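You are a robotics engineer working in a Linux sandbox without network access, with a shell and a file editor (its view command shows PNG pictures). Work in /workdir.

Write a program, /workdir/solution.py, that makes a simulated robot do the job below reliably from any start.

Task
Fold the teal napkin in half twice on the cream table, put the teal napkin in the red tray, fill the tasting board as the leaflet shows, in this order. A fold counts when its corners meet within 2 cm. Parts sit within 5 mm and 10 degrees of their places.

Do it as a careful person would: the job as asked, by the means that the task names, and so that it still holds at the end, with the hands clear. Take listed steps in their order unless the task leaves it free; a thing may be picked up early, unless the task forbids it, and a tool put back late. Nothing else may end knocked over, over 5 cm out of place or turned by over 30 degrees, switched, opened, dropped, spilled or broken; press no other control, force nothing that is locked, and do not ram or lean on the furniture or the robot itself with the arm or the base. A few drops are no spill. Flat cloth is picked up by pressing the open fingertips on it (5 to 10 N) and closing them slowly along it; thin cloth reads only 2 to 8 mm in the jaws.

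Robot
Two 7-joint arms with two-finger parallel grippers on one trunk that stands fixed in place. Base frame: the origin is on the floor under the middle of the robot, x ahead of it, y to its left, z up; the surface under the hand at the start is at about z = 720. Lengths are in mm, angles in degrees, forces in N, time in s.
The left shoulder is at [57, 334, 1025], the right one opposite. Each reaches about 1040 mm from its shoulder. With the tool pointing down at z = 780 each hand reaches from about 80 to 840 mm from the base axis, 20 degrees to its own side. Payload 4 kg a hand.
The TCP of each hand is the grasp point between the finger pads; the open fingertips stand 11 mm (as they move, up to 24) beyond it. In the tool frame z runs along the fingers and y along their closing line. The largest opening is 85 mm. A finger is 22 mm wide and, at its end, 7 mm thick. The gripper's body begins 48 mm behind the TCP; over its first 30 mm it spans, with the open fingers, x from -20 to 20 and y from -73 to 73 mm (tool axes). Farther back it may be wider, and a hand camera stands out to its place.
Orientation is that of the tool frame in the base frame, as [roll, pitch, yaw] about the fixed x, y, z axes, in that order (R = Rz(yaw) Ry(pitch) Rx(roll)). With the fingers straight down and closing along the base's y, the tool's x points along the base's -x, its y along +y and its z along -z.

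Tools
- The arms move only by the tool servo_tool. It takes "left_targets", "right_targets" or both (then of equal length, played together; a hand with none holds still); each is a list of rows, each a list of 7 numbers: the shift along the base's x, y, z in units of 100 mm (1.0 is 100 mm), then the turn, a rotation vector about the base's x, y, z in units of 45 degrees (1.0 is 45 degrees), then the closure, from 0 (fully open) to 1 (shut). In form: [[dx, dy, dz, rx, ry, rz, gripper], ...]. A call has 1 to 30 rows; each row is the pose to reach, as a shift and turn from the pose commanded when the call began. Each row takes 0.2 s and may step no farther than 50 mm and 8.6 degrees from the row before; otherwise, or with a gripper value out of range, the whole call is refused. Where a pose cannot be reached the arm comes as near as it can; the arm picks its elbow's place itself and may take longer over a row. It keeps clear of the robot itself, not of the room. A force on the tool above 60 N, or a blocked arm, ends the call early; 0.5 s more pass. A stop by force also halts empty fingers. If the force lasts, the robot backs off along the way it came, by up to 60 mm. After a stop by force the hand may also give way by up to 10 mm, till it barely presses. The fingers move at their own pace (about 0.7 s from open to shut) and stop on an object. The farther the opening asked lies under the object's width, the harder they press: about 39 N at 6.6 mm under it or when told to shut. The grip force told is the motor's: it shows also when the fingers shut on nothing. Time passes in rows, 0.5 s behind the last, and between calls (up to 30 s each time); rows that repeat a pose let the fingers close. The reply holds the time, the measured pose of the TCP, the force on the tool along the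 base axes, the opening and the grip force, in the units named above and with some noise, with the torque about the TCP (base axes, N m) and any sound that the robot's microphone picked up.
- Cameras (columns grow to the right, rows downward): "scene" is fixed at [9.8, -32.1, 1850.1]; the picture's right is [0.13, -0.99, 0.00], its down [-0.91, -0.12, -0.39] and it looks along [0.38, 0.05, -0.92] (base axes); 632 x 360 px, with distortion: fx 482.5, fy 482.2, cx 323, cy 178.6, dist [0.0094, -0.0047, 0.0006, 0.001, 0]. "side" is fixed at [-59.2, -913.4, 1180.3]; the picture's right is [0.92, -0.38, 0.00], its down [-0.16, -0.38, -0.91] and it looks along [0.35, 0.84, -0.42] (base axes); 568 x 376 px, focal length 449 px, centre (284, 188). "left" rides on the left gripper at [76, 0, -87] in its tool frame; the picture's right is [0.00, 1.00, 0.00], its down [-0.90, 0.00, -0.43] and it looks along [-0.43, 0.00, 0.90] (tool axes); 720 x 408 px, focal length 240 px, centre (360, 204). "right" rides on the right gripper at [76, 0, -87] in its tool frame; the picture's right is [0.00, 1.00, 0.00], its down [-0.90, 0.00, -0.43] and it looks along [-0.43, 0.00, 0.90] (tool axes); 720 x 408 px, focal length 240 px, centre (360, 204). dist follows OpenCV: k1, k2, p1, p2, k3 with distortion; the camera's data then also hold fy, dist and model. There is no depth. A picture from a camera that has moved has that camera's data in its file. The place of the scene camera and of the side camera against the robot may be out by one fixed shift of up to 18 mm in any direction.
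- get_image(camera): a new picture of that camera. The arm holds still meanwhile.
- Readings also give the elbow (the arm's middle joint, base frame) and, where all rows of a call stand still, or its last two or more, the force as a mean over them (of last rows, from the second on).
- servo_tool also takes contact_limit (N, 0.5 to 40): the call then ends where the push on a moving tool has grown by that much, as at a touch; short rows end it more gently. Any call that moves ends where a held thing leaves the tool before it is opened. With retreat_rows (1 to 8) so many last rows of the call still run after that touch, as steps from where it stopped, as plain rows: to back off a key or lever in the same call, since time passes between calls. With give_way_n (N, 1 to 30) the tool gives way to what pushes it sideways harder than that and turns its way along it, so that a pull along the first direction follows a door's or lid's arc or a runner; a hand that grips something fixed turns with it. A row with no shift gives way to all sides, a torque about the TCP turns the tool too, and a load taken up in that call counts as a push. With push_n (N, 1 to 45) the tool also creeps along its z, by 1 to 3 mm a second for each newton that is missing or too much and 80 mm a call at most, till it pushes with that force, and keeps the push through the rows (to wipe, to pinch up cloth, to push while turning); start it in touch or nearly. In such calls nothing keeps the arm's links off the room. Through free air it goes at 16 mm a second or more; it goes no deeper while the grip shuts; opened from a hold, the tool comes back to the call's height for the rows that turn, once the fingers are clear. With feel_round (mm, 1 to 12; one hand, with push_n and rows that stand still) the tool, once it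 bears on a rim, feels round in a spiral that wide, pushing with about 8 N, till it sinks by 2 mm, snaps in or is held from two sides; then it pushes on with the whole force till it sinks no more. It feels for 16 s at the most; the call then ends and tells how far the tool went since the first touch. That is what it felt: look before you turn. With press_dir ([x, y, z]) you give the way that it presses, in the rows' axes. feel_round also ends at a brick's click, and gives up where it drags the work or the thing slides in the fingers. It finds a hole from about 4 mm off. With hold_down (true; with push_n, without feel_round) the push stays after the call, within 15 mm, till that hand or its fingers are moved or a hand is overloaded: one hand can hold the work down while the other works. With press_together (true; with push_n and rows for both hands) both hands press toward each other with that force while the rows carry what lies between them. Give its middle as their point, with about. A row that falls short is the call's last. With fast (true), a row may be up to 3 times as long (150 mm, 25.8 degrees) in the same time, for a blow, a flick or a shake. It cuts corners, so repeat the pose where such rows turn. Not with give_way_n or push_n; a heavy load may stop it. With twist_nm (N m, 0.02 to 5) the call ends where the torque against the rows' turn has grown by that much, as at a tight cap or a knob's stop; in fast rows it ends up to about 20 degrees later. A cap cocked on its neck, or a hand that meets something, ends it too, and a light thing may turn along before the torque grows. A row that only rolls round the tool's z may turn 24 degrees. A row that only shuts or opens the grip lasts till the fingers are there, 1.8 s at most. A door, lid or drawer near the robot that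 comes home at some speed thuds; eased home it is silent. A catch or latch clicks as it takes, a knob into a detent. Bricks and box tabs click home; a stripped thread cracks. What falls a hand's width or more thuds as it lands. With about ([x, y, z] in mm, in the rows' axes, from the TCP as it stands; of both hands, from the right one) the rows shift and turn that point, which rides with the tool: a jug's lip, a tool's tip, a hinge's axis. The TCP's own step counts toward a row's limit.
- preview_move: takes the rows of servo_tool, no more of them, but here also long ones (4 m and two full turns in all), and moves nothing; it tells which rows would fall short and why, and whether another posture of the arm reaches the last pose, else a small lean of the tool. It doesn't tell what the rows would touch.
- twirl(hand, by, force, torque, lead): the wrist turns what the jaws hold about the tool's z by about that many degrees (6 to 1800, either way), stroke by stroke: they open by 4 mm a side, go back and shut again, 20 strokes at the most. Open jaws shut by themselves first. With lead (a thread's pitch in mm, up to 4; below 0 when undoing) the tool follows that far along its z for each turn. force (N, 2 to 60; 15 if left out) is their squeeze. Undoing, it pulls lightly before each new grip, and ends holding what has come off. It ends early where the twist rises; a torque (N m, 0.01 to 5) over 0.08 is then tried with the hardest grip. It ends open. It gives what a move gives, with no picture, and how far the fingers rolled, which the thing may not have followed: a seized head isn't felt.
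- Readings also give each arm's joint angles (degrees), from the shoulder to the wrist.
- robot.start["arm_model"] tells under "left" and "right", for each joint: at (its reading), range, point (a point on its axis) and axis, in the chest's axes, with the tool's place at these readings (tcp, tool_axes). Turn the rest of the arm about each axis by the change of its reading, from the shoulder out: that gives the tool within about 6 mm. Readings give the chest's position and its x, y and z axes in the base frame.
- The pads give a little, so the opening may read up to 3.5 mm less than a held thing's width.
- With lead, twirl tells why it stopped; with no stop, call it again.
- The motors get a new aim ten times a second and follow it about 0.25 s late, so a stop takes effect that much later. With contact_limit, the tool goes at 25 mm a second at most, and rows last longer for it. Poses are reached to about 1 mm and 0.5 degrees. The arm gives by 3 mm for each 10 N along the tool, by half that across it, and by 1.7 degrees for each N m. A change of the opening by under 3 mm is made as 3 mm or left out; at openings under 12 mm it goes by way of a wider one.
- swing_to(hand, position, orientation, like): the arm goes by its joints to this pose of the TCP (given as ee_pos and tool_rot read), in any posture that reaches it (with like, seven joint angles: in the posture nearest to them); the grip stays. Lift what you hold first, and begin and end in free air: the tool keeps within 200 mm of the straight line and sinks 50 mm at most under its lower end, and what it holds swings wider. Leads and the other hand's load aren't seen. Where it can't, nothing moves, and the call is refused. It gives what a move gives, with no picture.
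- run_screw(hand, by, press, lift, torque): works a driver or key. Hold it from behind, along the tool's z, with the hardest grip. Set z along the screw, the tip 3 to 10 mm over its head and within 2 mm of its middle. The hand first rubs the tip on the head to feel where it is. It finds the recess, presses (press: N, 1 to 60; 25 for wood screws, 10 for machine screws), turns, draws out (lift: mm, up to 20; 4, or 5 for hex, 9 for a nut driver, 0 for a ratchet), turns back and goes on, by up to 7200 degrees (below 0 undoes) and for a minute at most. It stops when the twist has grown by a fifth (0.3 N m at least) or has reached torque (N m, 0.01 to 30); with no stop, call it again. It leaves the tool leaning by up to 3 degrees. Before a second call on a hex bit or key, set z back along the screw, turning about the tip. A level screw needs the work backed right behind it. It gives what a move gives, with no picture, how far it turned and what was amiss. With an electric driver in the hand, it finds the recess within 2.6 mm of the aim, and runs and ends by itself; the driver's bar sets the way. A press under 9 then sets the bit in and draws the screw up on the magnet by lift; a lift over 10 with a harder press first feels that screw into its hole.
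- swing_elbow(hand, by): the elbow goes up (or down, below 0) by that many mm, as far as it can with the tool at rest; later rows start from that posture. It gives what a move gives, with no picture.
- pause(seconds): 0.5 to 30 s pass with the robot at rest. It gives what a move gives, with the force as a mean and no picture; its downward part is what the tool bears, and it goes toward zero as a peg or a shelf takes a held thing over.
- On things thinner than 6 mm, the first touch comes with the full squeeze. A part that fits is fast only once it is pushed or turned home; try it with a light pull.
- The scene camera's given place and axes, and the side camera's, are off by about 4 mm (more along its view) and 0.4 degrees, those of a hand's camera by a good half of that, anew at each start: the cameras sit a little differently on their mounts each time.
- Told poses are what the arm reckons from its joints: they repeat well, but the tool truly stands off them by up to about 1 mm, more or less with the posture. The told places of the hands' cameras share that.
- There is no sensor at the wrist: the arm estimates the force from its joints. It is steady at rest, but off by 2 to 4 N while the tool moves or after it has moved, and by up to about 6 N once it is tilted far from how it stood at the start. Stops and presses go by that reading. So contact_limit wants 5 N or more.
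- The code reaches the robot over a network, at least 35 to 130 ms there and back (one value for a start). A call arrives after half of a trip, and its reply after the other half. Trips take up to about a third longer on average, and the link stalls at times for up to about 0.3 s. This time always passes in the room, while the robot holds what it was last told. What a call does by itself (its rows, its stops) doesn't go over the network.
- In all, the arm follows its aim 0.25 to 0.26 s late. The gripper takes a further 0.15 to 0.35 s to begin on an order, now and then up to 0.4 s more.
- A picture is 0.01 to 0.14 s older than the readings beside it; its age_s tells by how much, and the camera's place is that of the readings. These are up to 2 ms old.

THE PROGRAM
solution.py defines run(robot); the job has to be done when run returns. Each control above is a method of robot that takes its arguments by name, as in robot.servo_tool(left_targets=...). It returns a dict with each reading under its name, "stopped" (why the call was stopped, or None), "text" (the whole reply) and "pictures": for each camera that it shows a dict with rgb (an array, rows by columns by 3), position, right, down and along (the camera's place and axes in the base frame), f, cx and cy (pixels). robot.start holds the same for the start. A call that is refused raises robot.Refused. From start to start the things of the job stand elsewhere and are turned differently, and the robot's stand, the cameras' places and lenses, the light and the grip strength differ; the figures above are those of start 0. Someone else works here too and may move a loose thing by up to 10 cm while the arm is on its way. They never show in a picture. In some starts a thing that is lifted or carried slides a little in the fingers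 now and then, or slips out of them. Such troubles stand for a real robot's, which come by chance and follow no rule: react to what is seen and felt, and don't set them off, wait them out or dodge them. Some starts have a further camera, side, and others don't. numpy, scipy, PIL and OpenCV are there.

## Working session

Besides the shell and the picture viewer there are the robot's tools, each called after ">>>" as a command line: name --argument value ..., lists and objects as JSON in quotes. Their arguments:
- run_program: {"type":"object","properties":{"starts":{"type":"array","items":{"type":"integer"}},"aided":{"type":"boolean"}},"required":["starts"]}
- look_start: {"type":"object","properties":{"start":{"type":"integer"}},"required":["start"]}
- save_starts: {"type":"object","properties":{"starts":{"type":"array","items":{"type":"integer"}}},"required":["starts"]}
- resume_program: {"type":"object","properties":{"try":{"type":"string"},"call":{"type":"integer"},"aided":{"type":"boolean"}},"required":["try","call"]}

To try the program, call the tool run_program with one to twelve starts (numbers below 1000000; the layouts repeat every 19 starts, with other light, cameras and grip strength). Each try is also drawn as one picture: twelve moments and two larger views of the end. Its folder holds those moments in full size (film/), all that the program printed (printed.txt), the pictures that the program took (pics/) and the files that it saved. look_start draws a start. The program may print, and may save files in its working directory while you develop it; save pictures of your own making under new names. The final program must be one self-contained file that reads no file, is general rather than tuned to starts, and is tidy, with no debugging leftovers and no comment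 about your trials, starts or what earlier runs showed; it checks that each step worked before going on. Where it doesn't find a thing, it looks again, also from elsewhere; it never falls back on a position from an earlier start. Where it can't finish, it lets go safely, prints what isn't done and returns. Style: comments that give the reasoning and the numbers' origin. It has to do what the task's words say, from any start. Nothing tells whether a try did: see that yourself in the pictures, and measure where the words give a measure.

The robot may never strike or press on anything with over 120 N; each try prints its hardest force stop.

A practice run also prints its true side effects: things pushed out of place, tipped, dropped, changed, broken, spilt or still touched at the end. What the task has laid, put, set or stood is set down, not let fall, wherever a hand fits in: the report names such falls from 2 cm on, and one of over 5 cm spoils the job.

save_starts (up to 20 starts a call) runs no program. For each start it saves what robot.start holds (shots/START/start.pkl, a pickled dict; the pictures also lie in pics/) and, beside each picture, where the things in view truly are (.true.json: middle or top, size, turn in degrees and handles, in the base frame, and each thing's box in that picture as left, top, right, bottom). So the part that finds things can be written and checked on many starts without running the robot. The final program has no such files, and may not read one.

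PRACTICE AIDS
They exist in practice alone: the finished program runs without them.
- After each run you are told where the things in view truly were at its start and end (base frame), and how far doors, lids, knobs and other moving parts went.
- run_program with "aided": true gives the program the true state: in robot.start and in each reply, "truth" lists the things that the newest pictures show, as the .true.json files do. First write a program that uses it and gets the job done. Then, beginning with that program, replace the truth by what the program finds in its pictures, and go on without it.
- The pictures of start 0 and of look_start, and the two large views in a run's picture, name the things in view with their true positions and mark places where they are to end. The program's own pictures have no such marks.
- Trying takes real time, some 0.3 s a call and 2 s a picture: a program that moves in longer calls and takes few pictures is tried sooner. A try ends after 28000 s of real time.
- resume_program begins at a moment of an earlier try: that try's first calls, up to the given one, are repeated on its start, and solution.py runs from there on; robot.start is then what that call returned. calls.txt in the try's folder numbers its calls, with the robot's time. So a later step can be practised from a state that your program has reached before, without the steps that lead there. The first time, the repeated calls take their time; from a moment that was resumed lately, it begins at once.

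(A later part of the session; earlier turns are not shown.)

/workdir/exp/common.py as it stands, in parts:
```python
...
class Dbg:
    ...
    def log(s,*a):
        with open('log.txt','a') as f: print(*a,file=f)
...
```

>>> run_program --starts '[0,2,3,5,6,7,8,10,12,14,16,18]' --aided true

```text
start 0: the program ran to its end; ended at 231 s after 108 calls; force stops 0; side effects: none; picture: runs/024_start0/film.png
truly, at the start (base frame, mm): teal napkin middle [493.0, -136.0, 740.0], its own corners [[496.0, -26.0, 721.0], [550.0, -143.0, 739.0], [552.0, -195.0, 721.0], [437.0, -163.0, 721.0]], 21% lying open; cream table top [505.0, -100.0, 720.0], turned -90.0 degrees; red tray top [384.0, -403.0, 724.0], turned -84.0 degrees; vanilla taster middle [428.0, 224.0, 750.0], turned 161.0 degrees; wafer roll middle [557.0, 356.0, 762.0], turned -95.0 degrees; gelato spoon middle [547.0, 237.0, 771.0], turned -95.0 degrees; strawberry taster middle [460.0, 82.0, 750.0], turned -44.0 degrees; wafer roll middle [554.0, 317.0, 762.0], turned -95.0 degrees; gelato spoon middle [543.0, 197.0, 771.0], turned -95.0 degrees; chocolate taster middle [466.0, 393.0, 750.0], turned 99.0 degrees; wafer roll middle [550.0, 277.0, 762.0], turned -95.0 degrees; gelato spoon middle [540.0, 157.0, 771.0], turned -95.0 degrees; table number middle [536.0, 117.0, 771.0], turned -95.0 degrees; garnish rack middle [547.0, 237.0, 734.0], turned -95.0 degrees; tasting leaflet middle [699.0, 310.0, 853.0], turned -90.0 degrees; tasting board middle [330.0, 225.0, 730.0], turned -90.0 degrees
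truly, at the end (base frame, mm): teal napkin middle [522.0, -242.0, 734.0], its own corners [[441.0, -364.0, 725.0], [410.0, -217.0, 726.0], [540.0, -39.0, 721.0], [457.0, -219.0, 721.0]], 38% lying open; cream table top [505.0, -100.0, 720.0], turned -90.0 degrees; red tray top [384.0, -403.0, 724.0], turned -84.0 degrees; vanilla taster middle [428.0, 224.0, 750.0], turned 161.0 degrees; wafer roll middle [557.0, 356.0, 762.0], turned -95.0 degrees; gelato spoon middle [547.0, 237.0, 771.0], turned -95.0 degrees; strawberry taster middle [440.0, 310.0, 750.0], turned -36.0 degrees; wafer roll middle [554.0, 317.0, 762.0], turned -95.0 degrees; gelato spoon middle [543.0, 197.0, 771.0], turned -95.0 degrees; chocolate taster middle [466.0, 393.0, 750.0], turned 99.0 degrees; wafer roll middle [550.0, 277.0, 762.0], turned -95.0 degrees; gelato spoon middle [540.0, 157.0, 771.0], turned -95.0 degrees; table number middle [536.0, 117.0, 771.0], turned -95.0 degrees; tasting board middle [330.0, 225.0, 730.0], turned -90.0 degrees; garnish rack middle [547.0, 237.0, 734.0], turned -95.0 degrees; tasting leaflet middle [699.0, 310.0, 853.0], turned -90.0 degrees

start 2: the program ran to its end; ended at 298 s after 125 calls; force stops 0; side effects: none; picture: runs/024_start2/film.png
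truly, at the start (base frame, mm): teal napkin middle [542.0, -59.0, 744.0], its own corners [[565.0, 52.0, 721.0], [595.0, -68.0, 721.0], [599.0, -140.0, 721.0], [452.0, -46.0, 721.0]], 22% lying open; cream table top [655.0, -50.0, 720.0], turned -90.0 degrees; red tray top [677.0, -361.0, 724.0], turned -80.0 degrees; vanilla taster middle [579.0, 274.0, 750.0], turned -81.0 degrees; wafer roll middle [697.0, 405.0, 762.0], turned -91.0 degrees; gelato spoon middle [695.0, 285.0, 771.0], turned -91.0 degrees; strawberry taster middle [594.0, 84.0, 750.0], turned -123.0 degrees; wafer roll middle [697.0, 365.0, 762.0], turned -91.0 degrees; gelato spoon middle [694.0, 245.0, 771.0], turned -91.0 degrees; chocolate taster middle [579.0, 384.0, 750.0], turned -68.0 degrees; wafer roll middle [696.0, 325.0, 762.0], turned -91.0 degrees; gelato spoon middle [693.0, 205.0, 771.0], turned -91.0 degrees; table number middle [693.0, 165.0, 771.0], turned -91.0 degrees
truly, at the end (base frame, mm): teal napkin middle [549.0, -225.0, 735.0], its own corners [[482.0, -346.0, 722.0], [471.0, -256.0, 733.0], [614.0, -36.0, 731.0], [563.0, -153.0, 747.0]], 33% lying open; cream table top [655.0, -50.0, 720.0], turned -90.0 degrees; red tray top [677.0, -361.0, 724.0], turned -80.0 degrees; vanilla taster middle [579.0, 274.0, 750.0], turned -81.0 degrees; wafer roll middle [697.0, 405.0, 762.0], turned -91.0 degrees; gelato spoon middle [695.0, 285.0, 771.0], turned -91.0 degrees; strawberry taster middle [529.0, 460.0, 750.0], turned -93.0 degrees; wafer roll middle [697.0, 365.0, 762.0], turned -91.0 degrees; gelato spoon middle [694.0, 245.0, 771.0], turned -91.0 degrees; chocolate taster middle [579.0, 384.0, 750.0], turned -68.0 degrees; wafer roll middle [696.0, 325.0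, 762.0], turned -91.0 degrees; gelato spoon middle [693.0, 205.0, 771.0], turned -91.0 degrees; table number middle [693.0, 165.0, 771.0], turned -91.0 degrees; tasting board middle [480.0, 275.0, 730.0], turned -90.0 degrees

start 3: the program ran to its end; ended at 267 s after 125 calls; force stops 0; side effects: none; picture: runs/024_start3/film.png
truly, at the start (base frame, mm): teal napkin middle [469.0, -175.0, 739.0], its own corners [[497.0, -67.0, 723.0], [520.0, -173.0, 721.0], [522.0, -272.0, 721.0], [367.0, -143.0, 721.0]], 25% lying open; cream table top [505.0, -100.0, 720.0], turned -90.0 degrees; red tray top [440.0, -415.0, 724.0], turned -104.0 degrees; vanilla taster middle [439.0, 100.0, 750.0], turned -82.0 degrees; wafer roll middle [549.0, 326.0, 762.0], turned -88.0 degrees; gelato spoon middle [553.0, 206.0, 771.0], turned -88.0 degrees; strawberry taster middle [582.0, -15.0, 750.0], turned -145.0 degrees; wafer roll middle [551.0, 286.0, 762.0], turned -88.0 degrees; gelato spoon middle [554.0, 166.0, 771.0], turned -88.0 degrees; chocolate taster middle [407.0, 409.0, 750.0], turned -86.0 degrees; wafer roll middle [552.0, 246.0, 762.0], turned -88.0 degrees; gelato spoon middle [556.0, 126.0, 771.0], turned -88.0 degrees; table number middle [557.0, 86.0, 771.0], turned -88.0 degrees; tasting leaflet middle [699.0, 294.0, 853.0], turned -91.0 degrees; garnish rack middle [553.0, 206.0, 734.0], turned -88.0 degrees; tasting board middle [330.0, 225.0, 730.0], turned -90.0 degrees
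truly, at the end (base frame, mm): teal napkin middle [403.0, -264.0, 739.0], its own corners [[398.0, -386.0, 725.0], [382.0, -247.0, 721.0], [414.0, -73.0, 726.0], [417.0, -274.0, 721.0]], 29% lying open; cream table top [505.0, -100.0, 720.0], turned -90.0 degrees; red tray top [440.0, -415.0, 724.0], turned -104.0 degrees; vanilla taster middle [440.0, 170.0, 750.0], turned -83.0 degrees; wafer roll middle [549.0, 326.0, 762.0], turned -88.0 degrees; gelato spoon middle [553.0, 206.0, 771.0], turned -88.0 degrees; strawberry taster middle [461.0, 260.0, 750.0], turned -142.0 degrees; wafer roll middle [551.0, 286.0, 762.0], turned -88.0 degrees; gelato spoon middle [554.0, 166.0, 771.0], turned -88.0 degrees; chocolate taster middle [407.0, 409.0, 750.0], turned -86.0 degrees; wafer roll middle [552.0, 246.0, 762.0], turned -88.0 degrees; gelato spoon middle [556.0, 126.0, 771.0], turned -88.0 degrees; table number middle [557.0, 86.0, 771.0], turned -88.0 degrees; tasting board middle [330.0, 225.0, 730.0], turned -90.0 degrees; garnish rack middle [553.0, 206.0, 734.0], turned -88.0 degrees; tasting leaflet middle [699.0, 294.0, 853.0], turned -91.0 degrees

start 5: the program ran to its end; ended at 272 s after 130 calls; force stops 0; side effects: none; picture: runs/024_start5/film.png
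truly, at the start (base frame, mm): teal napkin middle [542.0, -125.0, 739.0], its own corners [[556.0, -10.0, 721.0], [589.0, -93.0, 721.0], [606.0, -191.0, 728.0], [436.0, -125.0, 723.0]], 23% lying open; cream table top [555.0, -50.0, 720.0], turned -90.0 degrees; red tray top [421.0, -356.0, 724.0], turned -77.0 degrees; vanilla taster middle [495.0, 397.0, 750.0], turned 45.0 degrees; wafer roll middle [604.0, 402.0, 762.0], turned -94.0 degrees; gelato spoon middle [595.0, 282.0, 771.0], turned -94.0 degrees; strawberry taster middle [423.0, 85.0, 750.0], turned -46.0 degrees; wafer roll middle [601.0, 362.0, 762.0], turned -94.0 degrees; gelato spoon middle [593.0, 242.0, 771.0], turned -94.0 degrees; chocolate taster middle [507.0, 251.0, 750.0], turned -51.0 degrees; wafer roll middle [598.0, 322.0, 762.0], turned -94.0 degrees; gelato spoon middle [590.0, 202.0, 771.0], turned -94.0 degrees; table number middle [587.0, 162.0, 771.0], turned -94.0 degrees; garnish rack middle [595.0, 282.0, 734.0], turned -94.0 degrees; tasting leaflet middle [749.0, 360.0, 853.0], turned -90.0 degrees; tasting board middle [380.0, 275.0, 730.0], turned -90.0 degrees
truly, at the end (base frame, mm): teal napkin middle [443.0, -15.0, 729.0], its own corners [[386.0, -2.0, 721.0], [388.0, -126.0, 721.0], [374.0, -141.0, 721.0], [353.0, 69.0, 726.0]], 34% lying open; cream table top [555.0, -50.0, 720.0], turned -90.0 degrees; red tray top [421.0, -356.0, 724.0], turned -77.0 degrees; vanilla taster middle [495.0, 397.0, 750.0], turned 45.0 degrees; wafer roll middle [604.0, 402.0, 762.0], turned -94.0 degrees; gelato spoon middle [595.0, 282.0, 771.0], turned -94.0 degrees; strawberry taster middle [420.0, 460.0, 750.0], turned -13.0 degrees; wafer roll middle [601.0, 362.0,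 762.0], turned -94.0 degrees; gelato spoon middle [593.0, 242.0, 771.0], turned -94.0 degrees; chocolate taster middle [507.0, 251.0, 750.0], turned -51.0 degrees; wafer roll middle [598.0, 322.0, 762.0], turned -94.0 degrees; gelato spoon middle [590.0, 202.0, 771.0], turned -94.0 degrees; table number middle [587.0, 162.0, 771.0], turned -94.0 degrees; tasting board middle [380.0, 275.0, 730.0], turned -90.0 degrees; garnish rack middle [595.0, 282.0, 734.0], turned -94.0 degrees; red tray middle [421.0, -356.0, 730.0], turned -77.0 degrees

start 6: the program ran to its end; ended at 224 s after 107 calls; force stops 0; side effects: none; picture: runs/024_start6/film.png
truly, at the start (base frame, mm): teal napkin middle [512.0, -33.0, 739.0], its own corners [[510.0, 83.0, 721.0], [570.0, -5.0, 721.0], [580.0, -88.0, 737.0], [467.0, -85.0, 721.0]], 23% lying open; cream table top [555.0, 0.0, 720.0], turned -90.0 degrees; red tray top [622.0, -353.0, 724.0], turned -94.0 degrees; vanilla taster middle [476.0, 358.0, 750.0], turned 22.0 degrees; wafer roll middle [582.0, 487.0, 762.0], turned -84.0 degrees; gelato spoon middle [595.0, 368.0, 771.0], turned -84.0 degrees; strawberry taster middle [643.0, 97.0, 750.0], turned -72.0 degrees; wafer roll middle [586.0, 447.0, 762.0], turned -84.0 degrees; gelato spoon middle [599.0, 328.0, 771.0], turned -84.0 degrees; chocolate taster middle [529.0, 142.0, 750.0], turned -161.0 degrees; wafer roll middle [590.0, 408.0, 762.0], turned -84.0 degrees; gelato spoon middle [603.0, 288.0, 771.0], turned -84.0 degrees; table number middle [608.0, 248.0, 771.0], turned -84.0 degrees; garnish rack middle [595.0, 368.0, 734.0], turned -84.0 degrees; tasting board middle [380.0, 325.0, 730.0], turned -90.0 degrees; tasting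 leaflet middle [748.0, 409.0, 853.0], turned -90.0 degrees
truly, at the end (base frame, mm): teal napkin middle [476.0, -196.0, 733.0], its own corners [[461.0, -133.0, 722.0], [487.0, -115.0, 721.0], [434.0, -304.0, 721.0], [497.0, -218.0, 720.0]], 24% lying open; cream table top [555.0, 0.0, 720.0], turned -90.0 degrees; red tray top [622.0, -353.0, 724.0], turned -94.0 degrees; vanilla taster middle [476.0, 358.0, 750.0], turned 22.0 degrees; wafer roll middle [582.0, 487.0, 762.0], turned -84.0 degrees; gelato spoon middle [595.0, 368.0, 771.0], turned -84.0 degrees; strawberry taster middle [491.0, 450.0, 750.0], turned 25.0 degrees; wafer roll middle [586.0, 447.0, 762.0], turned -84.0 degrees; gelato spoon middle [599.0, 328.0, 771.0], turned -84.0 degrees; chocolate taster middle [511.0, 260.0, 750.0], turned -157.0 degrees; wafer roll middle [590.0, 408.0, 762.0], turned -84.0 degrees; gelato spoon middle [603.0, 288.0, 771.0], turned -84.0 degrees; table number middle [608.0, 248.0, 771.0], turned -84.0 degrees; tasting board middle [380.0, 325.0, 730.0], turned -90.0 degrees; garnish rack middle [595.0, 368.0, 734.0], turned -84.0 degrees; red tray middle [622.0, -353.0, 730.0], turned -94.0 degrees

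start 7: the program ran to its end; ended at 266 s after 113 calls; force stops 0; side effects: none; picture: runs/024_start7/film.png
truly, at the start (base frame, mm): teal napkin middle [458.0, -115.0, 739.0], its own corners [[509.0, -18.0, 721.0], [508.0, -132.0, 721.0], [484.0, -206.0, 722.0], [391.0, -106.0, 721.0]], 20% lying open; cream table top [555.0, -50.0, 720.0], turned -90.0 degrees; red tray top [553.0, -381.0, 724.0], turned -125.0 degrees; vanilla taster middle [553.0, 89.0, 750.0], turned -26.0 degrees; wafer roll middle [587.0, 403.0, 762.0], turned -92.0 degrees; gelato spoon middle [583.0, 283.0, 771.0], turned -92.0 degrees; strawberry taster middle [484.0, 229.0, 750.0], turned 124.0 degrees; wafer roll middle [586.0, 363.0, 762.0], turned -92.0 degrees; gelato spoon middle [582.0, 243.0, 771.0], turned -92.0 degrees; chocolate taster middle [479.0, 314.0, 750.0], turned 39.0 degrees; wafer roll middle [584.0, 323.0, 762.0], turned -92.0 degrees; gelato spoon middle [580.0, 203.0, 771.0], turned -92.0 degrees; table number middle [579.0, 163.0, 771.0], turned -92.0 degrees; garnish rack middle [583.0, 283.0, 734.0], turned -92.0 degrees; tasting board middle [380.0, 275.0, 730.0], turned -90.0 degrees; red tray middle [553.0, -381.0, 730.0], turned -125.0 degrees
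truly, at the end (base frame, mm): teal napkin middle [425.0, -203.0, 731.0], its own corners [[466.0, -339.0, 750.0], [417.0, -116.0, 751.0], [387.0, -40.0, 723.0], [389.0, -151.0, 721.0]], 24% lying open; cream table top [555.0, -50.0, 720.0], turned -90.0 degrees; red tray top [553.0, -381.0, 724.0], turned -125.0 degrees; vanilla taster middle [500.0, 401.0, 750.0], turned -102.0 degrees; wafer roll middle [587.0, 403.0, 762.0], turned -92.0 degrees; gelato spoon middle [583.0, 283.0, 771.0], turned -92.0 degrees; strawberry taster middle [484.0, 229.0, 750.0], turned 124.0 degrees; wafer roll middle [586.0, 363.0, 762.0], turned -92.0 degrees; gelato spoon middle [582.0, 243.0, 771.0], turned -92.0 degrees; chocolate taster middle [479.0, 314.0, 750.0], turned 39.0 degrees; wafer roll middle [584.0, 323.0, 762.0], turned -92.0 degrees; gelato spoon middle [580.0, 203.0, 771.0], turned -92.0 degrees; table number middle [579.0, 163.0, 771.0], turned -92.0 degrees; tasting board middle [380.0, 275.0, 730.0], turned -90.0 degrees; garnish rack middle [583.0, 283.0, 734.0], turned -92.0 degrees

start 8: the program ran to its end; ended at 267 s after 120 calls; force stops 0; side effects: none; picture: runs/024_start8/film.png
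truly, at the start (base frame, mm): teal napkin middle [394.0, -148.0, 742.0], its own corners [[457.0, -63.0, 721.0], [450.0, -171.0, 724.0], [417.0, -238.0, 721.0], [328.0, -117.0, 721.0]], 23% lying open; cream table top [505.0, -100.0, 720.0], turned -90.0 degrees; red tray top [481.0, -381.0, 724.0], turned -81.0 degrees; vanilla taster middle [403.0, 419.0, 750.0], turned -80.0 degrees; wafer roll middle [536.0, 368.0, 762.0], turned -92.0 degrees; gelato spoon middle [533.0, 248.0, 771.0], turned -92.0 degrees; strawberry taster middle [500.0, 51.0, 750.0], turned -150.0 degrees; wafer roll middle [535.0, 328.0, 762.0], turned -92.0 degrees; gelato spoon middle [531.0, 208.0, 771.0], turned -92.0 degrees; chocolate taster middle [425.0, 99.0, 750.0], turned 90.0 degrees; wafer roll middle [534.0, 288.0, 762.0], turned -92.0 degrees; gelato spoon middle [530.0, 168.0, 771.0], turned -92.0 degrees; table number middle [529.0, 128.0, 771.0], turned -92.0 degrees; garnish rack middle [533.0, 248.0, 734.0], turned -92.0 degrees; tasting leaflet middle [683.0, 290.0, 853.0], turned -89.0 degrees; tasting board middle [330.0, 225.0, 730.0], turned -90.0 degrees
truly, at the end (base frame, mm): teal napkin middle [320.0, -223.0, 737.0], its own corners [[301.0, -58.0, 731.0], [386.0, -187.0, 721.0], [392.0, -371.0, 739.0], [401.0, -254.0, 733.0]], 29% lying open; cream table top [505.0, -100.0, 720.0], turned -90.0 degrees; red tray top [481.0, -381.0, 724.0], turned -81.0 degrees; vanilla taster middle [403.0, 419.0, 750.0], turned -80.0 degrees; wafer roll middle [536.0, 368.0, 762.0], turned -92.0 degrees; gelato spoon middle [533.0, 248.0, 771.0], turned -92.0 degrees; strawberry taster middle [440.0, 290.0, 750.0], turned -144.0 degrees; wafer roll middle [535.0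, 328.0, 762.0], turned -92.0 degrees; gelato spoon middle [531.0, 208.0, 771.0], turned -92.0 degrees; chocolate taster middle [441.0, 200.0, 750.0], turned 93.0 degrees; wafer roll middle [534.0, 288.0, 762.0], turned -92.0 degrees; gelato spoon middle [530.0, 168.0, 771.0], turned -92.0 degrees; table number middle [529.0, 128.0, 771.0], turned -92.0 degrees; tasting board middle [330.0, 225.0, 730.0], turned -90.0 degrees; garnish rack middle [533.0, 248.0, 734.0], turned -92.0 degrees; tasting leaflet middle [683.0, 290.0, 853.0], turned -89.0 degrees

start 10: the program ran to its end; ended at 233 s after 106 calls; force stops 0; side effects: none; picture: runs/024_start10/film.png
truly, at the start (base frame, mm): teal napkin middle [588.0, -138.0, 740.0], its own corners [[598.0, -18.0, 721.0], [652.0, -113.0, 721.0], [630.0, -250.0, 741.0], [494.0, -143.0, 721.0]], 24% lying open; cream table top [655.0, -50.0, 720.0], turned -90.0 degrees; red tray top [741.0, -284.0, 724.0], turned -93.0 degrees; vanilla taster middle [618.0, 370.0, 750.0], turned -86.0 degrees; wafer roll middle [659.0, 298.0, 762.0], turned -85.0 degrees; gelato spoon middle [669.0, 179.0, 771.0], turned -85.0 degrees; strawberry taster middle [494.0, 73.0, 750.0], turned -112.0 degrees; wafer roll middle [662.0, 259.0, 762.0], turned -85.0 degrees; gelato spoon middle [672.0, 139.0, 771.0], turned -85.0 degrees; chocolate taster middle [573.0, 85.0, 750.0], turned 101.0 degrees; wafer roll middle [666.0, 219.0, 762.0], turned -85.0 degrees; gelato spoon middle [676.0, 99.0, 771.0], turned -85.0 degrees; table number middle [679.0, 59.0, 771.0], turned -85.0 degrees; tasting board middle [480.0, 275.0, 730.0], turned -90.0 degrees; red tray middle [741.0, -284.0, 730.0], turned -93.0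 degrees; garnish rack middle [669.0, 179.0, 734.0], turned -85.0 degrees
truly, at the end (base frame, mm): teal napkin middle [520.0, -309.0, 733.0], its own corners [[477.0, -488.0, 721.0], [527.0, -253.0, 768.0], [522.0, -154.0, 721.0], [483.0, -225.0, 738.0]], 31% lying open; cream table top [655.0, -50.0, 720.0], turned -90.0 degrees; red tray top [741.0, -284.0, 724.0], turned -93.0 degrees; vanilla taster middle [618.0, 370.0, 750.0], turned -86.0 degrees; wafer roll middle [659.0, 298.0, 762.0], turned -85.0 degrees; gelato spoon middle [669.0, 179.0, 771.0], turned -85.0 degrees; strawberry taster middle [494.0, 73.0, 750.0], turned -112.0 degrees; wafer roll middle [662.0, 259.0, 762.0], turned -85.0 degrees; gelato spoon middle [672.0, 139.0, 771.0], turned -85.0 degrees; chocolate taster middle [573.0, 85.0, 750.0], turned 101.0 degrees; wafer roll middle [666.0, 219.0, 762.0], turned -85.0 degrees; gelato spoon middle [676.0, 99.0, 771.0], turned -85.0 degrees; table number middle [679.0, 59.0, 771.0], turned -85.0 degrees; tasting board middle [480.0, 275.0, 730.0], turned -90.0 degrees

start 12: the program ran to its end; ended at 240 s after 97 calls; force stops 0; side effects: none; picture: runs/024_start12/film.png
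truly, at the start (base frame, mm): teal napkin middle [441.0, 6.0, 739.0], its own corners [[462.0, 109.0, 721.0], [499.0, 0.0, 721.0], [499.0, -73.0, 721.0], [361.0, -4.0, 721.0]], 22% lying open; cream table top [505.0, 0.0, 720.0], turned -90.0 degrees; red tray top [534.0, -298.0, 724.0], turned -87.0 degrees; vanilla taster middle [425.0, 345.0, 750.0], turned -78.0 degrees; wafer roll middle [534.0, 416.0, 762.0], turned -85.0 degrees; gelato spoon middle [544.0, 296.0, 771.0], turned -85.0 degrees; strawberry taster middle [442.0, 241.0, 750.0], turned 10.0 degrees; wafer roll middle [538.0, 376.0, 762.0], turned -85.0 degrees; gelato spoon middle [547.0, 256.0, 771.0], turned -85.0 degrees; chocolate taster middle [433.0, 520.0, 750.0], turned -49.0 degrees; wafer roll middle [541.0, 336.0, 762.0], turned -85.0 degrees; gelato spoon middle [550.0, 216.0, 771.0], turned -85.0 degrees; table number middle [553.0, 176.0, 771.0], turned -85.0 degrees; tasting leaflet middle [694.0, 423.0, 853.0], turned -90.0 degrees; garnish rack middle [544.0, 296.0, 734.0], turned -85.0 degrees; tasting board middle [330.0, 325.0, 730.0], turned -90.0 degrees
truly, at the end (base frame, mm): teal napkin middle [314.0, -208.0, 730.0], its own corners [[247.0, -254.0, 751.0], [305.0, -274.0, 721.0], [365.0, -50.0, 727.0], [370.0, -174.0, 721.0]], 30% lying open; cream table top [505.0, 0.0, 720.0], turned -90.0 degrees; red tray top [534.0, -298.0, 724.0], turned -87.0 degrees; vanilla taster middle [425.0, 345.0, 750.0], turned -78.0 degrees; wafer roll middle [534.0, 416.0, 762.0], turned -85.0 degrees; gelato spoon middle [544.0, 296.0, 771.0], turned -85.0 degrees; strawberry taster middle [442.0, 241.0, 750.0], turned 10.0 degrees; wafer roll middle [538.0, 376.0, 762.0],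 turned -85.0 degrees; gelato spoon middle [547.0, 256.0, 771.0], turned -85.0 degrees; chocolate taster middle [433.0, 520.0, 750.0], turned -49.0 degrees; wafer roll middle [541.0, 336.0, 762.0], turned -85.0 degrees; gelato spoon middle [550.0, 216.0, 771.0], turned -85.0 degrees; table number middle [553.0, 176.0, 771.0], turned -85.0 degrees; tasting board middle [330.0, 325.0, 730.0], turned -90.0 degrees; garnish rack middle [544.0, 296.0, 734.0], turned -85.0 degrees; tasting leaflet middle [694.0, 423.0, 853.0], turned -90.0 degrees

start 14: the program ran to its end; ended at 233 s after 106 calls; force stops 0; side effects: none; picture: runs/024_start14/film.png
truly, at the start (base frame, mm): teal napkin middle [423.0, -102.0, 739.0], its own corners [[463.0, -1.0, 722.0], [467.0, -107.0, 721.0], [434.0, -214.0, 721.0], [340.0, -65.0, 721.0]], 23% lying open; cream table top [505.0, -100.0, 720.0], turned -90.0 degrees; red tray top [465.0, -477.0, 724.0], turned -106.0 degrees; vanilla taster middle [472.0, 372.0, 750.0], turned -89.0 degrees; wafer roll middle [551.0, 352.0, 762.0], turned -92.0 degrees; gelato spoon middle [547.0, 232.0, 771.0], turned -92.0 degrees; strawberry taster middle [467.0, 100.0, 750.0], turned -32.0 degrees; wafer roll middle [550.0, 312.0, 762.0], turned -92.0 degrees; gelato spoon middle [546.0, 192.0, 771.0], turned -92.0 degrees; chocolate taster middle [441.0, 265.0, 750.0], turned 2.0 degrees; wafer roll middle [549.0, 272.0, 762.0], turned -92.0 degrees; gelato spoon middle [545.0, 152.0, 771.0], turned -92.0 degrees; table number middle [544.0, 112.0, 771.0], turned -92.0 degrees; garnish rack middle [547.0, 232.0, 734.0], turned -92.0 degrees; tasting leaflet middle [694.0, 302.0, 853.0], turned -90.0 degrees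; tasting board middle [330.0, 225.0, 730.0], turned -90.0 degrees
truly, at the end (base frame, mm): teal napkin middle [497.0, -326.0, 740.0], its own corners [[470.0, -356.0, 752.0], [440.0, -347.0, 742.0], [525.0, -275.0, 721.0], [512.0, -206.0, 721.0]], 25% lying open; cream table top [505.0, -100.0, 720.0], turned -90.0 degrees; red tray top [465.0, -477.0, 724.0], turned -106.0 degrees; vanilla taster middle [472.0, 372.0, 750.0], turned -89.0 degrees; wafer roll middle [551.0, 352.0, 762.0], turned -92.0 degrees; gelato spoon middle [547.0, 232.0, 771.0], turned -92.0 degrees; strawberry taster middle [467.0, 100.0, 750.0], turned -32.0 degrees; wafer roll middle [550.0, 312.0, 762.0], turned -92.0 degrees; gelato spoon middle [546.0, 192.0, 771.0], turned -92.0 degrees; chocolate taster middle [441.0, 265.0, 750.0], turned 2.0 degrees; wafer roll middle [549.0, 272.0, 762.0], turned -92.0 degrees; gelato spoon middle [545.0, 152.0, 771.0], turned -92.0 degrees; table number middle [544.0, 112.0, 771.0], turned -92.0 degrees; tasting board middle [330.0, 225.0, 730.0], turned -90.0 degrees; garnish rack middle [547.0, 232.0, 734.0], turned -92.0 degrees; tasting leaflet middle [694.0, 302.0, 853.0], turned -90.0 degrees

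start 16: the program ran to its end; ended at 185 s after 73 calls; force stops 0; side effects: none; picture: runs/024_start16/film.png
truly, at the start (base frame, mm): teal napkin middle [537.0, -74.0, 740.0], its own corners [[588.0, 44.0, 721.0], [589.0, -83.0, 721.0], [589.0, -176.0, 721.0], [446.0, -34.0, 726.0]], 25% lying open; cream table top [605.0, -100.0, 720.0], turned -90.0 degrees; red tray top [628.0, -392.0, 724.0], turned -68.0 degrees; vanilla taster middle [529.0, 180.0, 750.0], turned -154.0 degrees; wafer roll middle [645.0, 320.0, 762.0], turned -92.0 degrees; gelato spoon middle [640.0, 200.0, 771.0], turned -92.0 degrees; strawberry taster middle [468.0, 424.0, 750.0], turned -81.0 degrees; wafer roll middle [643.0, 280.0, 762.0], turned -92.0 degrees; gelato spoon middle [639.0, 160.0, 771.0], turned -92.0 degrees; chocolate taster middle [554.0, 290.0, 750.0], turned 44.0 degrees; wafer roll middle [642.0, 240.0, 762.0], turned -92.0 degrees; gelato spoon middle [637.0, 120.0, 771.0], turned -92.0 degrees; table number middle [636.0, 80.0, 771.0], turned -92.0 degrees; tasting board middle [430.0, 225.0, 730.0], turned -90.0 degrees; garnish rack middle [640.0, 200.0, 734.0], turned -92.0 degrees; tasting leaflet middle [793.0, 311.0, 853.0], turned -92.0 degrees
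truly, at the end (base frame, mm): teal napkin middle [537.0, -74.0, 740.0], its own corners [[588.0, 44.0, 721.0], [589.0, -83.0, 721.0], [589.0, -176.0, 721.0], [446.0, -34.0, 726.0]], 25% lying open; cream table top [605.0, -100.0, 720.0], turned -90.0 degrees; red tray top [628.0, -392.0, 724.0], turned -68.0 degrees; vanilla taster middle [529.0, 180.0, 750.0], turned -154.0 degrees; wafer roll middle [645.0, 320.0, 762.0], turned -92.0 degrees; gelato spoon middle [640.0, 200.0, 771.0], turned -92.0 degrees; strawberry taster middle [468.0, 424.0, 750.0], turned -81.0 degrees; wafer roll middle [643.0, 280.0, 762.0], turned -92.0 degrees; gelato spoon middle [639.0, 160.0, 771.0], turned -92.0 degrees; chocolate taster middle [554.0, 290.0, 750.0], turned 44.0 degrees; wafer roll middle [642.0, 240.0, 762.0], turned -92.0 degrees; gelato spoon middle [637.0, 120.0, 771.0], turned -92.0 degrees; table number middle [636.0, 80.0, 771.0], turned -92.0 degrees; tasting board middle [430.0, 225.0, 730.0], turned -90.0 degrees; red tray middle [628.0, -392.0, 730.0], turned -68.0 degrees

start 18: the program ran to its end; ended at 252 s after 115 calls; force stops 0; side effects: none; picture: runs/024_start18/film.png
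truly, at the start (base frame, mm): teal napkin middle [452.0, -34.0, 738.0], its own corners [[484.0, 67.0, 721.0], [494.0, -44.0, 721.0], [479.0, -130.0, 721.0], [398.0, -29.0, 721.0]], 23% lying open; cream table top [555.0, -50.0, 720.0], turned -90.0 degrees; red tray top [596.0, -350.0, 724.0], turned -66.0 degrees; vanilla taster middle [418.0, 81.0, 750.0], turned 39.0 degrees; wafer roll middle [586.0, 377.0, 762.0], turned -90.0 degrees; gelato spoon middle [586.0, 257.0, 771.0], turned -90.0 degrees; strawberry taster middle [518.0, 446.0, 750.0], turned 93.0 degrees; wafer roll middle [586.0, 337.0, 762.0], turned -90.0 degrees; gelato spoon middle [585.0, 217.0, 771.0], turned -90.0 degrees; chocolate taster middle [504.0, 366.0, 750.0], turned 1.0 degrees; wafer roll middle [586.0, 297.0, 762.0], turned -90.0 degrees; gelato spoon middle [585.0, 177.0, 771.0], turned -90.0 degrees; table number middle [585.0, 137.0, 771.0], turned -90.0 degrees; tasting board middle [380.0, 275.0, 730.0], turned -90.0 degrees; garnish rack middle [586.0, 257.0, 734.0], turned -90.0 degrees; red tray middle [596.0, -350.0, 730.0], turned -66.0 degrees
truly, at the end (base frame, mm): teal napkin middle [433.0, -63.0, 731.0], its own corners [[565.0, -37.0, 722.0], [457.0, -47.0, 721.0], [395.0, 107.0, 721.0], [452.0, -122.0, 720.0]], 36% lying open; cream table top [555.0, -50.0, 720.0], turned -90.0 degrees; red tray top [596.0, -350.0, 724.0], turned -66.0 degrees; vanilla taster middle [488.0, 200.0, 750.0], turned 38.0 degrees; wafer roll middle [586.0, 377.0, 762.0], turned -90.0 degrees; gelato spoon middle [586.0, 257.0, 771.0], turned -90.0 degrees; strawberry taster middle [518.0, 446.0, 750.0], turned 93.0 degrees; wafer roll middle [586.0, 337.0, 762.0], turned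 -90.0 degrees; gelato spoon middle [585.0, 217.0, 771.0], turned -90.0 degrees; chocolate taster middle [504.0, 366.0, 750.0], turned 1.0 degrees; wafer roll middle [586.0, 297.0, 762.0], turned -90.0 degrees; gelato spoon middle [585.0, 177.0, 771.0], turned -90.0 degrees; table number middle [585.0, 137.0, 771.0], turned -90.0 degrees; tasting board middle [380.0, 275.0, 730.0], turned -90.0 degrees; garnish rack middle [586.0, 257.0, 734.0], turned -90.0 degrees
```

```bash
cd /workdir; cat > lg.sh <<'E'
#!/bin/bash
grep -v '^TRUTH' runs/$1_start$2/log.txt | grep -E "${3:-.}" | sed -E 's/\.0\b//g; s/, /,/g; s/ +/ /g; s/([0-9]\.[0-9])[0-9]+/\1/g; s/ [0-9]{2}:[0-9]{2} / /; s/\. / /g; s/\.\]/]/g' | cut -c1-${W:-170}
E
for s in 0 3 16; do echo == $s; W=210 ./lg.sh 024 $s | head -34; done
```

```text
== 0
spot [ 512 -108] -5 18
aside strawberry [460 82] [440 310] 15 15 (48.4,16.9) 763.3 39.1
45 #29 look [[496,-26,721],[550,-143,739],[552,-195,721],[437,-163,721]] d 130 55 119 149 x 178 116 top 778 open 0.2
 area 0.2 True [185 149] [([496,-25],66,[56,54]),([391,-159],94,[84,98]),([555,-200],90,[24,34]),([559,-105],123,[24,34]),([557,-65],106,[54,24])]
 pinch right [505 -39.8 744.6] -60 [0 0] w 1.6 38.9
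67.4 #39 hang [[511,11,1163],[503,18,904],[475,32,769],[540,48,900]] d 259 139 147 267 x 396 48 top 1171 open 0.1
76.7 #42 fan [[479,-382,890],[464,-241,722],[474,-67,725],[504,-205,721]] d 220 174 141 246 x 356 54 top 894 open 0.2
 area 0.5 False [150 539] [([478,-68],83,[74,74],338),([408,-103],92,[39,74],316)]
95.7 #51 look [[566,-323,761],[463,-242,721],[474,-67,725],[504,-206,721]] d 137 175 142 138 x 274 55 top 767 open 0.3
 area 0.3 True [133 308] [([408,-100],96,[44,74]),([533,-373],102,[29,34]),([561,-338],62,[17,19]),([476,-67],82,[73,69])]
 pinch right [470.2 -83.8 744.4] -111 [0 0] w 1.6 39
123 #61 hang [[463,43,758],[497,49,880],[512,11,1165],[491,77,901]] d 127 288 273 150 x 411 36 top 1165 open 0.0
132.4 #64 fan [[438,-44,722],[467,-166,723],[478,-380,891],[502,-151,735]] d 125 272 278 125 x 378 40 top 891 open 0.2
 area 0.3 False [128 560] [([548,-176],112,[48,39],258),([442,-49],47,[124,132],357),([429,-511],9,[92,47],222)]
151.6 #73 look [[438,-44,722],[467,-165,723],[505,-418,741],[496,-157,739]] d 124 256 261 128 x 380 34 top 780 open 0.2
 area 0.2 True [126 375] [([441,-48],48,[129,131]),([424,-272],106,[98,24]),([502,-429],48,[28,43]),([545,-172],116,[44,34])]
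 pinch right [446.7 -65.3 744.1] -80 [0 0] w 2.4 38.6
179.5 #83 hang [[512,5,1157],[526,129,933],[522,68,776],[480,77,895]] d 256 168 127 274 x 386 79 top 1174 open 0.0
188.9 #86 fan [[478,-388,884],[414,-210,726],[526,-43,721],[460,-219,721]] d 246 201 188 235 x 385 47 top 896 open 0.3
 area 0.6 False [580 166] [([528,-45],88,[114,39],362),([414,-211],94,[54,49],232)]
208.1 #95 look [[441,-364,725],[413,-215,727],[530,-44,721],[459,-220,722]] d 152 207 190 145 x 332 47 top 768 open 0.3
 area 0.3 True [329 172] [([530,-46],89,[109,39]),([411,-216],95,[83,49]),([449,-364],48,[69,24]),([541,-378],117,[49,74])]
 pinch right [535.5 -63.4 744.5] -74 [0 0] w 0 29.9
SETBACK the fingers shut on no cloth
230.8 #108 look [[441,-364,725],[410,-217,726],[540,-39,721],[457,-219,721]] d 150 220 198 146 x 340 47 top 769 open 0.3
 area 0.3 True [336 175] [([542,-41],80,[119,39]),([408,-218],95,[54,49]),([448,-363],46,[64,23]),([542,-377],119,[49,54])]
GIVEUP Limit()
END 230.8 38:19
== 3
spot [ 456 -124] -10 14
aside vanilla [439 100] [440 170] 15 15 (48.4,18.2) 762.8 36.2
aside strawberry [582 -15] [460 260] 15 15 (48.9,17) 763.6 50.7
56.8 #39 look [[497,-67,723],[520,-173,721],[522,-272,721],[367,-143,721]] d 108 99 202 151 x 207 156 top 781 open 0.2
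 area 0.2 True [202 202] [([497,-67],75,[68,29]),([368,-142],110,[34,24]),([347,-169],120,[59,34]),([393,-280],71,[38,28]),([520,-270],83,[64,124]),([546,-84],82,[29,92])]
 pinch right [528.8 -99 744.8] -154 [-0 0] w 0 16.4
SETBACK the fingers shut on no cloth
83.4 #50 look [[498,-62,721],[522,-167,721],[522,-273,721],[362,-141,721]] d 108 106 207 157 x 212 162 top 775 open 0.2
 area 0.2 True [219 189] [([500,-65],103,[47,53]),([362,-140],106,[34,24]),([403,-281],95,[28,44]),([519,-271],85,[69,108]),([547,-86],91,[52,44])]
 pinch right [533.4 -94.4 744.4] -160 [ 0 -0] w 0 21.1
SETBACK the fingers shut on no cloth
111.2 #61 look [[507,-58,721],[524,-163,721],[522,-273,721],[358,-139,721]] d 106 110 212 170 x 216 168 top 774 open 0.2
 area 0.2 True [220 192] [([507,-55],87,[34,47]),([472,-94],111,[18,24]),([357,-136],101,[38,29]),([405,-280],101,[33,74]),([519,-271],85,[54,104]),([544,-82],115,[44,84])]
 pinch right [509.6 -72 745.1] -79 [-0 -0] w 1.5 41
133.6 #71 hang [[467,-4,1166],[472,9,887],[434,9,755],[520,21,889]] d 279 137 160 283 x 413 50 top 1166 open 0.1
143.1 #74 fan [[398,-392,891],[421,-204,721],[433,-67,722],[489,-210,721]] d 255 138 154 265 x 368 68 top 891 open 0.2
 area 0.4 True [553 154] [([431,-68],83,[92,74],351),([343,-94],91,[54,91],331),([325,-616],45,[23,73],296),([487,-212],108,[74,39],247)]
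160.7 #81 look [[378,-415,725],[421,-204,721],[433,-67,722],[489,-209,722]] d 215 138 153 234 x 352 68 top 767 open 0.3
 area 0.3 True [149 311] [([344,-92],92,[54,89]),([388,-406],52,[87,54]),([487,-210],107,[78,30]),([431,-66],82,[89,69])]
 pinch right [424.7 -80.9 744.5] -120 [ 0 -0] w 1.3 38.7
181.7 #91 hang [[453,-35,728],[481,-32,865],[468,2,1170],[408,-3,889]] d 140 307 287 170 x 444 82 top 1170 open 0.0
191.1 #94 fan [[462,-89,721],[412,-207,721],[400,-385,895],[384,-169,725]] d 128 249 275 112 x 349 47 top 895 open 0.2
 area 0.3 True [556 111] [([494,-130],100,[54,19],310),([452,-74],102,[23,16],347),([434,-70],102,[29,24],349),([326,-610],82,[17,324],292),([346,-621],38,[44,14],296),([497,-168],94,[25,29],281)]
210.7 #103 look [[462,-89,721],[412,-207,721],[408,-449,728],[384,-168,724]] d 128 242 282 111 x 364 48 top 761 open 0.3
 area 0.3 True [374 113] [([434,-63],78,[39,27]),([408,-443],92,[24,114]),([495,-164],104,[24,24]),([493,-127],111,[54,24])]
 pinch right [445.8 -88.7 744.8] -124 [-0 0] w 2.4 34.6
237.9 #113 hang [[454,-3,1155],[447,40,932],[432,73,787],[462,6,898]] d 227 149 133 257 x 376 50 top 1176 open 0.1
247.5 #116 fan [[385,-390,879],[383,-248,721],[416,-72,726],[418,-276,721]] d 212 179 204 198 x 354 45 top 900 open 0.2
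 area 0.4 True [580 141] [([413,-72],89,[34,54],345),([377,-74],117,[74,34],344),([314,-651],21,[49,104],328)]
266.9 #125 look [[398,-386,725],[382,-247,721],[414,-73,726],[417,-274,721]] d 140 177 201 114 x 313 44 top 785 open 0.2
 area 0.2 True [344 130] [([392,-420],83,[26,23]),([417,-409],121,[79,24]),([412,-71],88,[30,54])]
GIVEUP Limit()
END 266.9 40:40
== 16
spot [ 476 -140] -5 23
35.6 #19 look [[588,44,721],[589,-83,721],[589,-176,721],[446,-34,726]] d 127 93 202 162 x 220 151 top 788 open 0.2
 area 0.2 True [202 189] [([443,-37],98,[54,69]),([502,-194],89,[22,109]),([587,-180],81,[78,69]),([586,42],65,[88,48])]
SETBACK no hand can get at the napkin there
54.6 #26 look [[588,44,721],[589,-83,721],[589,-176,721],[446,-34,726]] d 127 93 202 162 x 220 151 top 788 open 0.2
 area 0.2 True [202 189] [([444,-37],99,[49,68]),([502,-193],93,[22,109]),([588,-180],81,[79,69]),([586,42],65,[88,44])]
SETBACK no hand can get at the napkin there
73.9 #33 look [[588,44,721],[589,-83,721],[589,-176,721],[446,-34,726]] d 127 93 202 162 x 220 151 top 788 open 0.2
 area 0.2 True [202 189] [([444,-37],99,[54,68]),([501,-192],100,[27,108]),([587,-180],83,[79,69]),([586,42],66,[88,44])]
SETBACK no hand can get at the napkin there
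93.1 #40 look [[588,44,721],[589,-83,721],[589,-176,721],[446,-34,726]] d 127 93 202 162 x 220 151 top 788 open 0.2
 area 0.2 True [202 189] [([444,-37],98,[54,68]),([501,-192],100,[27,109]),([587,-180],81,[78,69]),([586,42],65,[88,44])]
SETBACK no hand can get at the napkin there
112.1 #47 look [[588,44,721],[589,-83,721],[589,-176,721],[446,-34,726]] d 127 93 202 162 x 220 151 top 788 open 0.2
 area 0.2 True [202 189] [([444,-37],98,[54,68]),([502,-193],93,[22,109]),([588,-180],80,[78,69]),([586,42],66,[88,44])]
SETBACK no hand can get at the napkin there
131.5 #54 look [[588,44,721],[589,-83,721],[589,-176,721],[446,-34,726]] d 127 93 202 162 x 220 151 top 788 open 0.2
 area 0.2 True [202 189] [([444,-37],98,[54,69]),([502,-193],92,[22,109]),([587,-180],80,[79,69]),([586,42],66,[89,44])]
SETBACK no hand can get at the napkin there
150.3 #61 look [[588,44,721],[589,-83,721],[589,-176,721],[446,-34,726]] d 127 93 202 162 x 220 151 top 788 open 0.2
 area 0.2 True [202 189] [([444,-37],98,[54,69]),([502,-193],92,[22,109]),([588,-180],81,[78,69]),([586,42],65,[89,44])]
SETBACK no hand can get at the napkin there
169.5 #68 look [[588,44,721],[589,-83,721],[589,-176,721],[446,-34,726]] d 127 93 202 162 x 220 151 top 788 open 0.2
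 area 0.2 True [202 189] [([444,-37],99,[54,68]),([501,-191],101,[27,109]),([588,-180],81,[79,69]),([587,43],65,[88,49])]
SETBACK no hand can get at the napkin there
GIVEUP GiveUp('the napkin would not lie flat')
END 185.3 29:43
```

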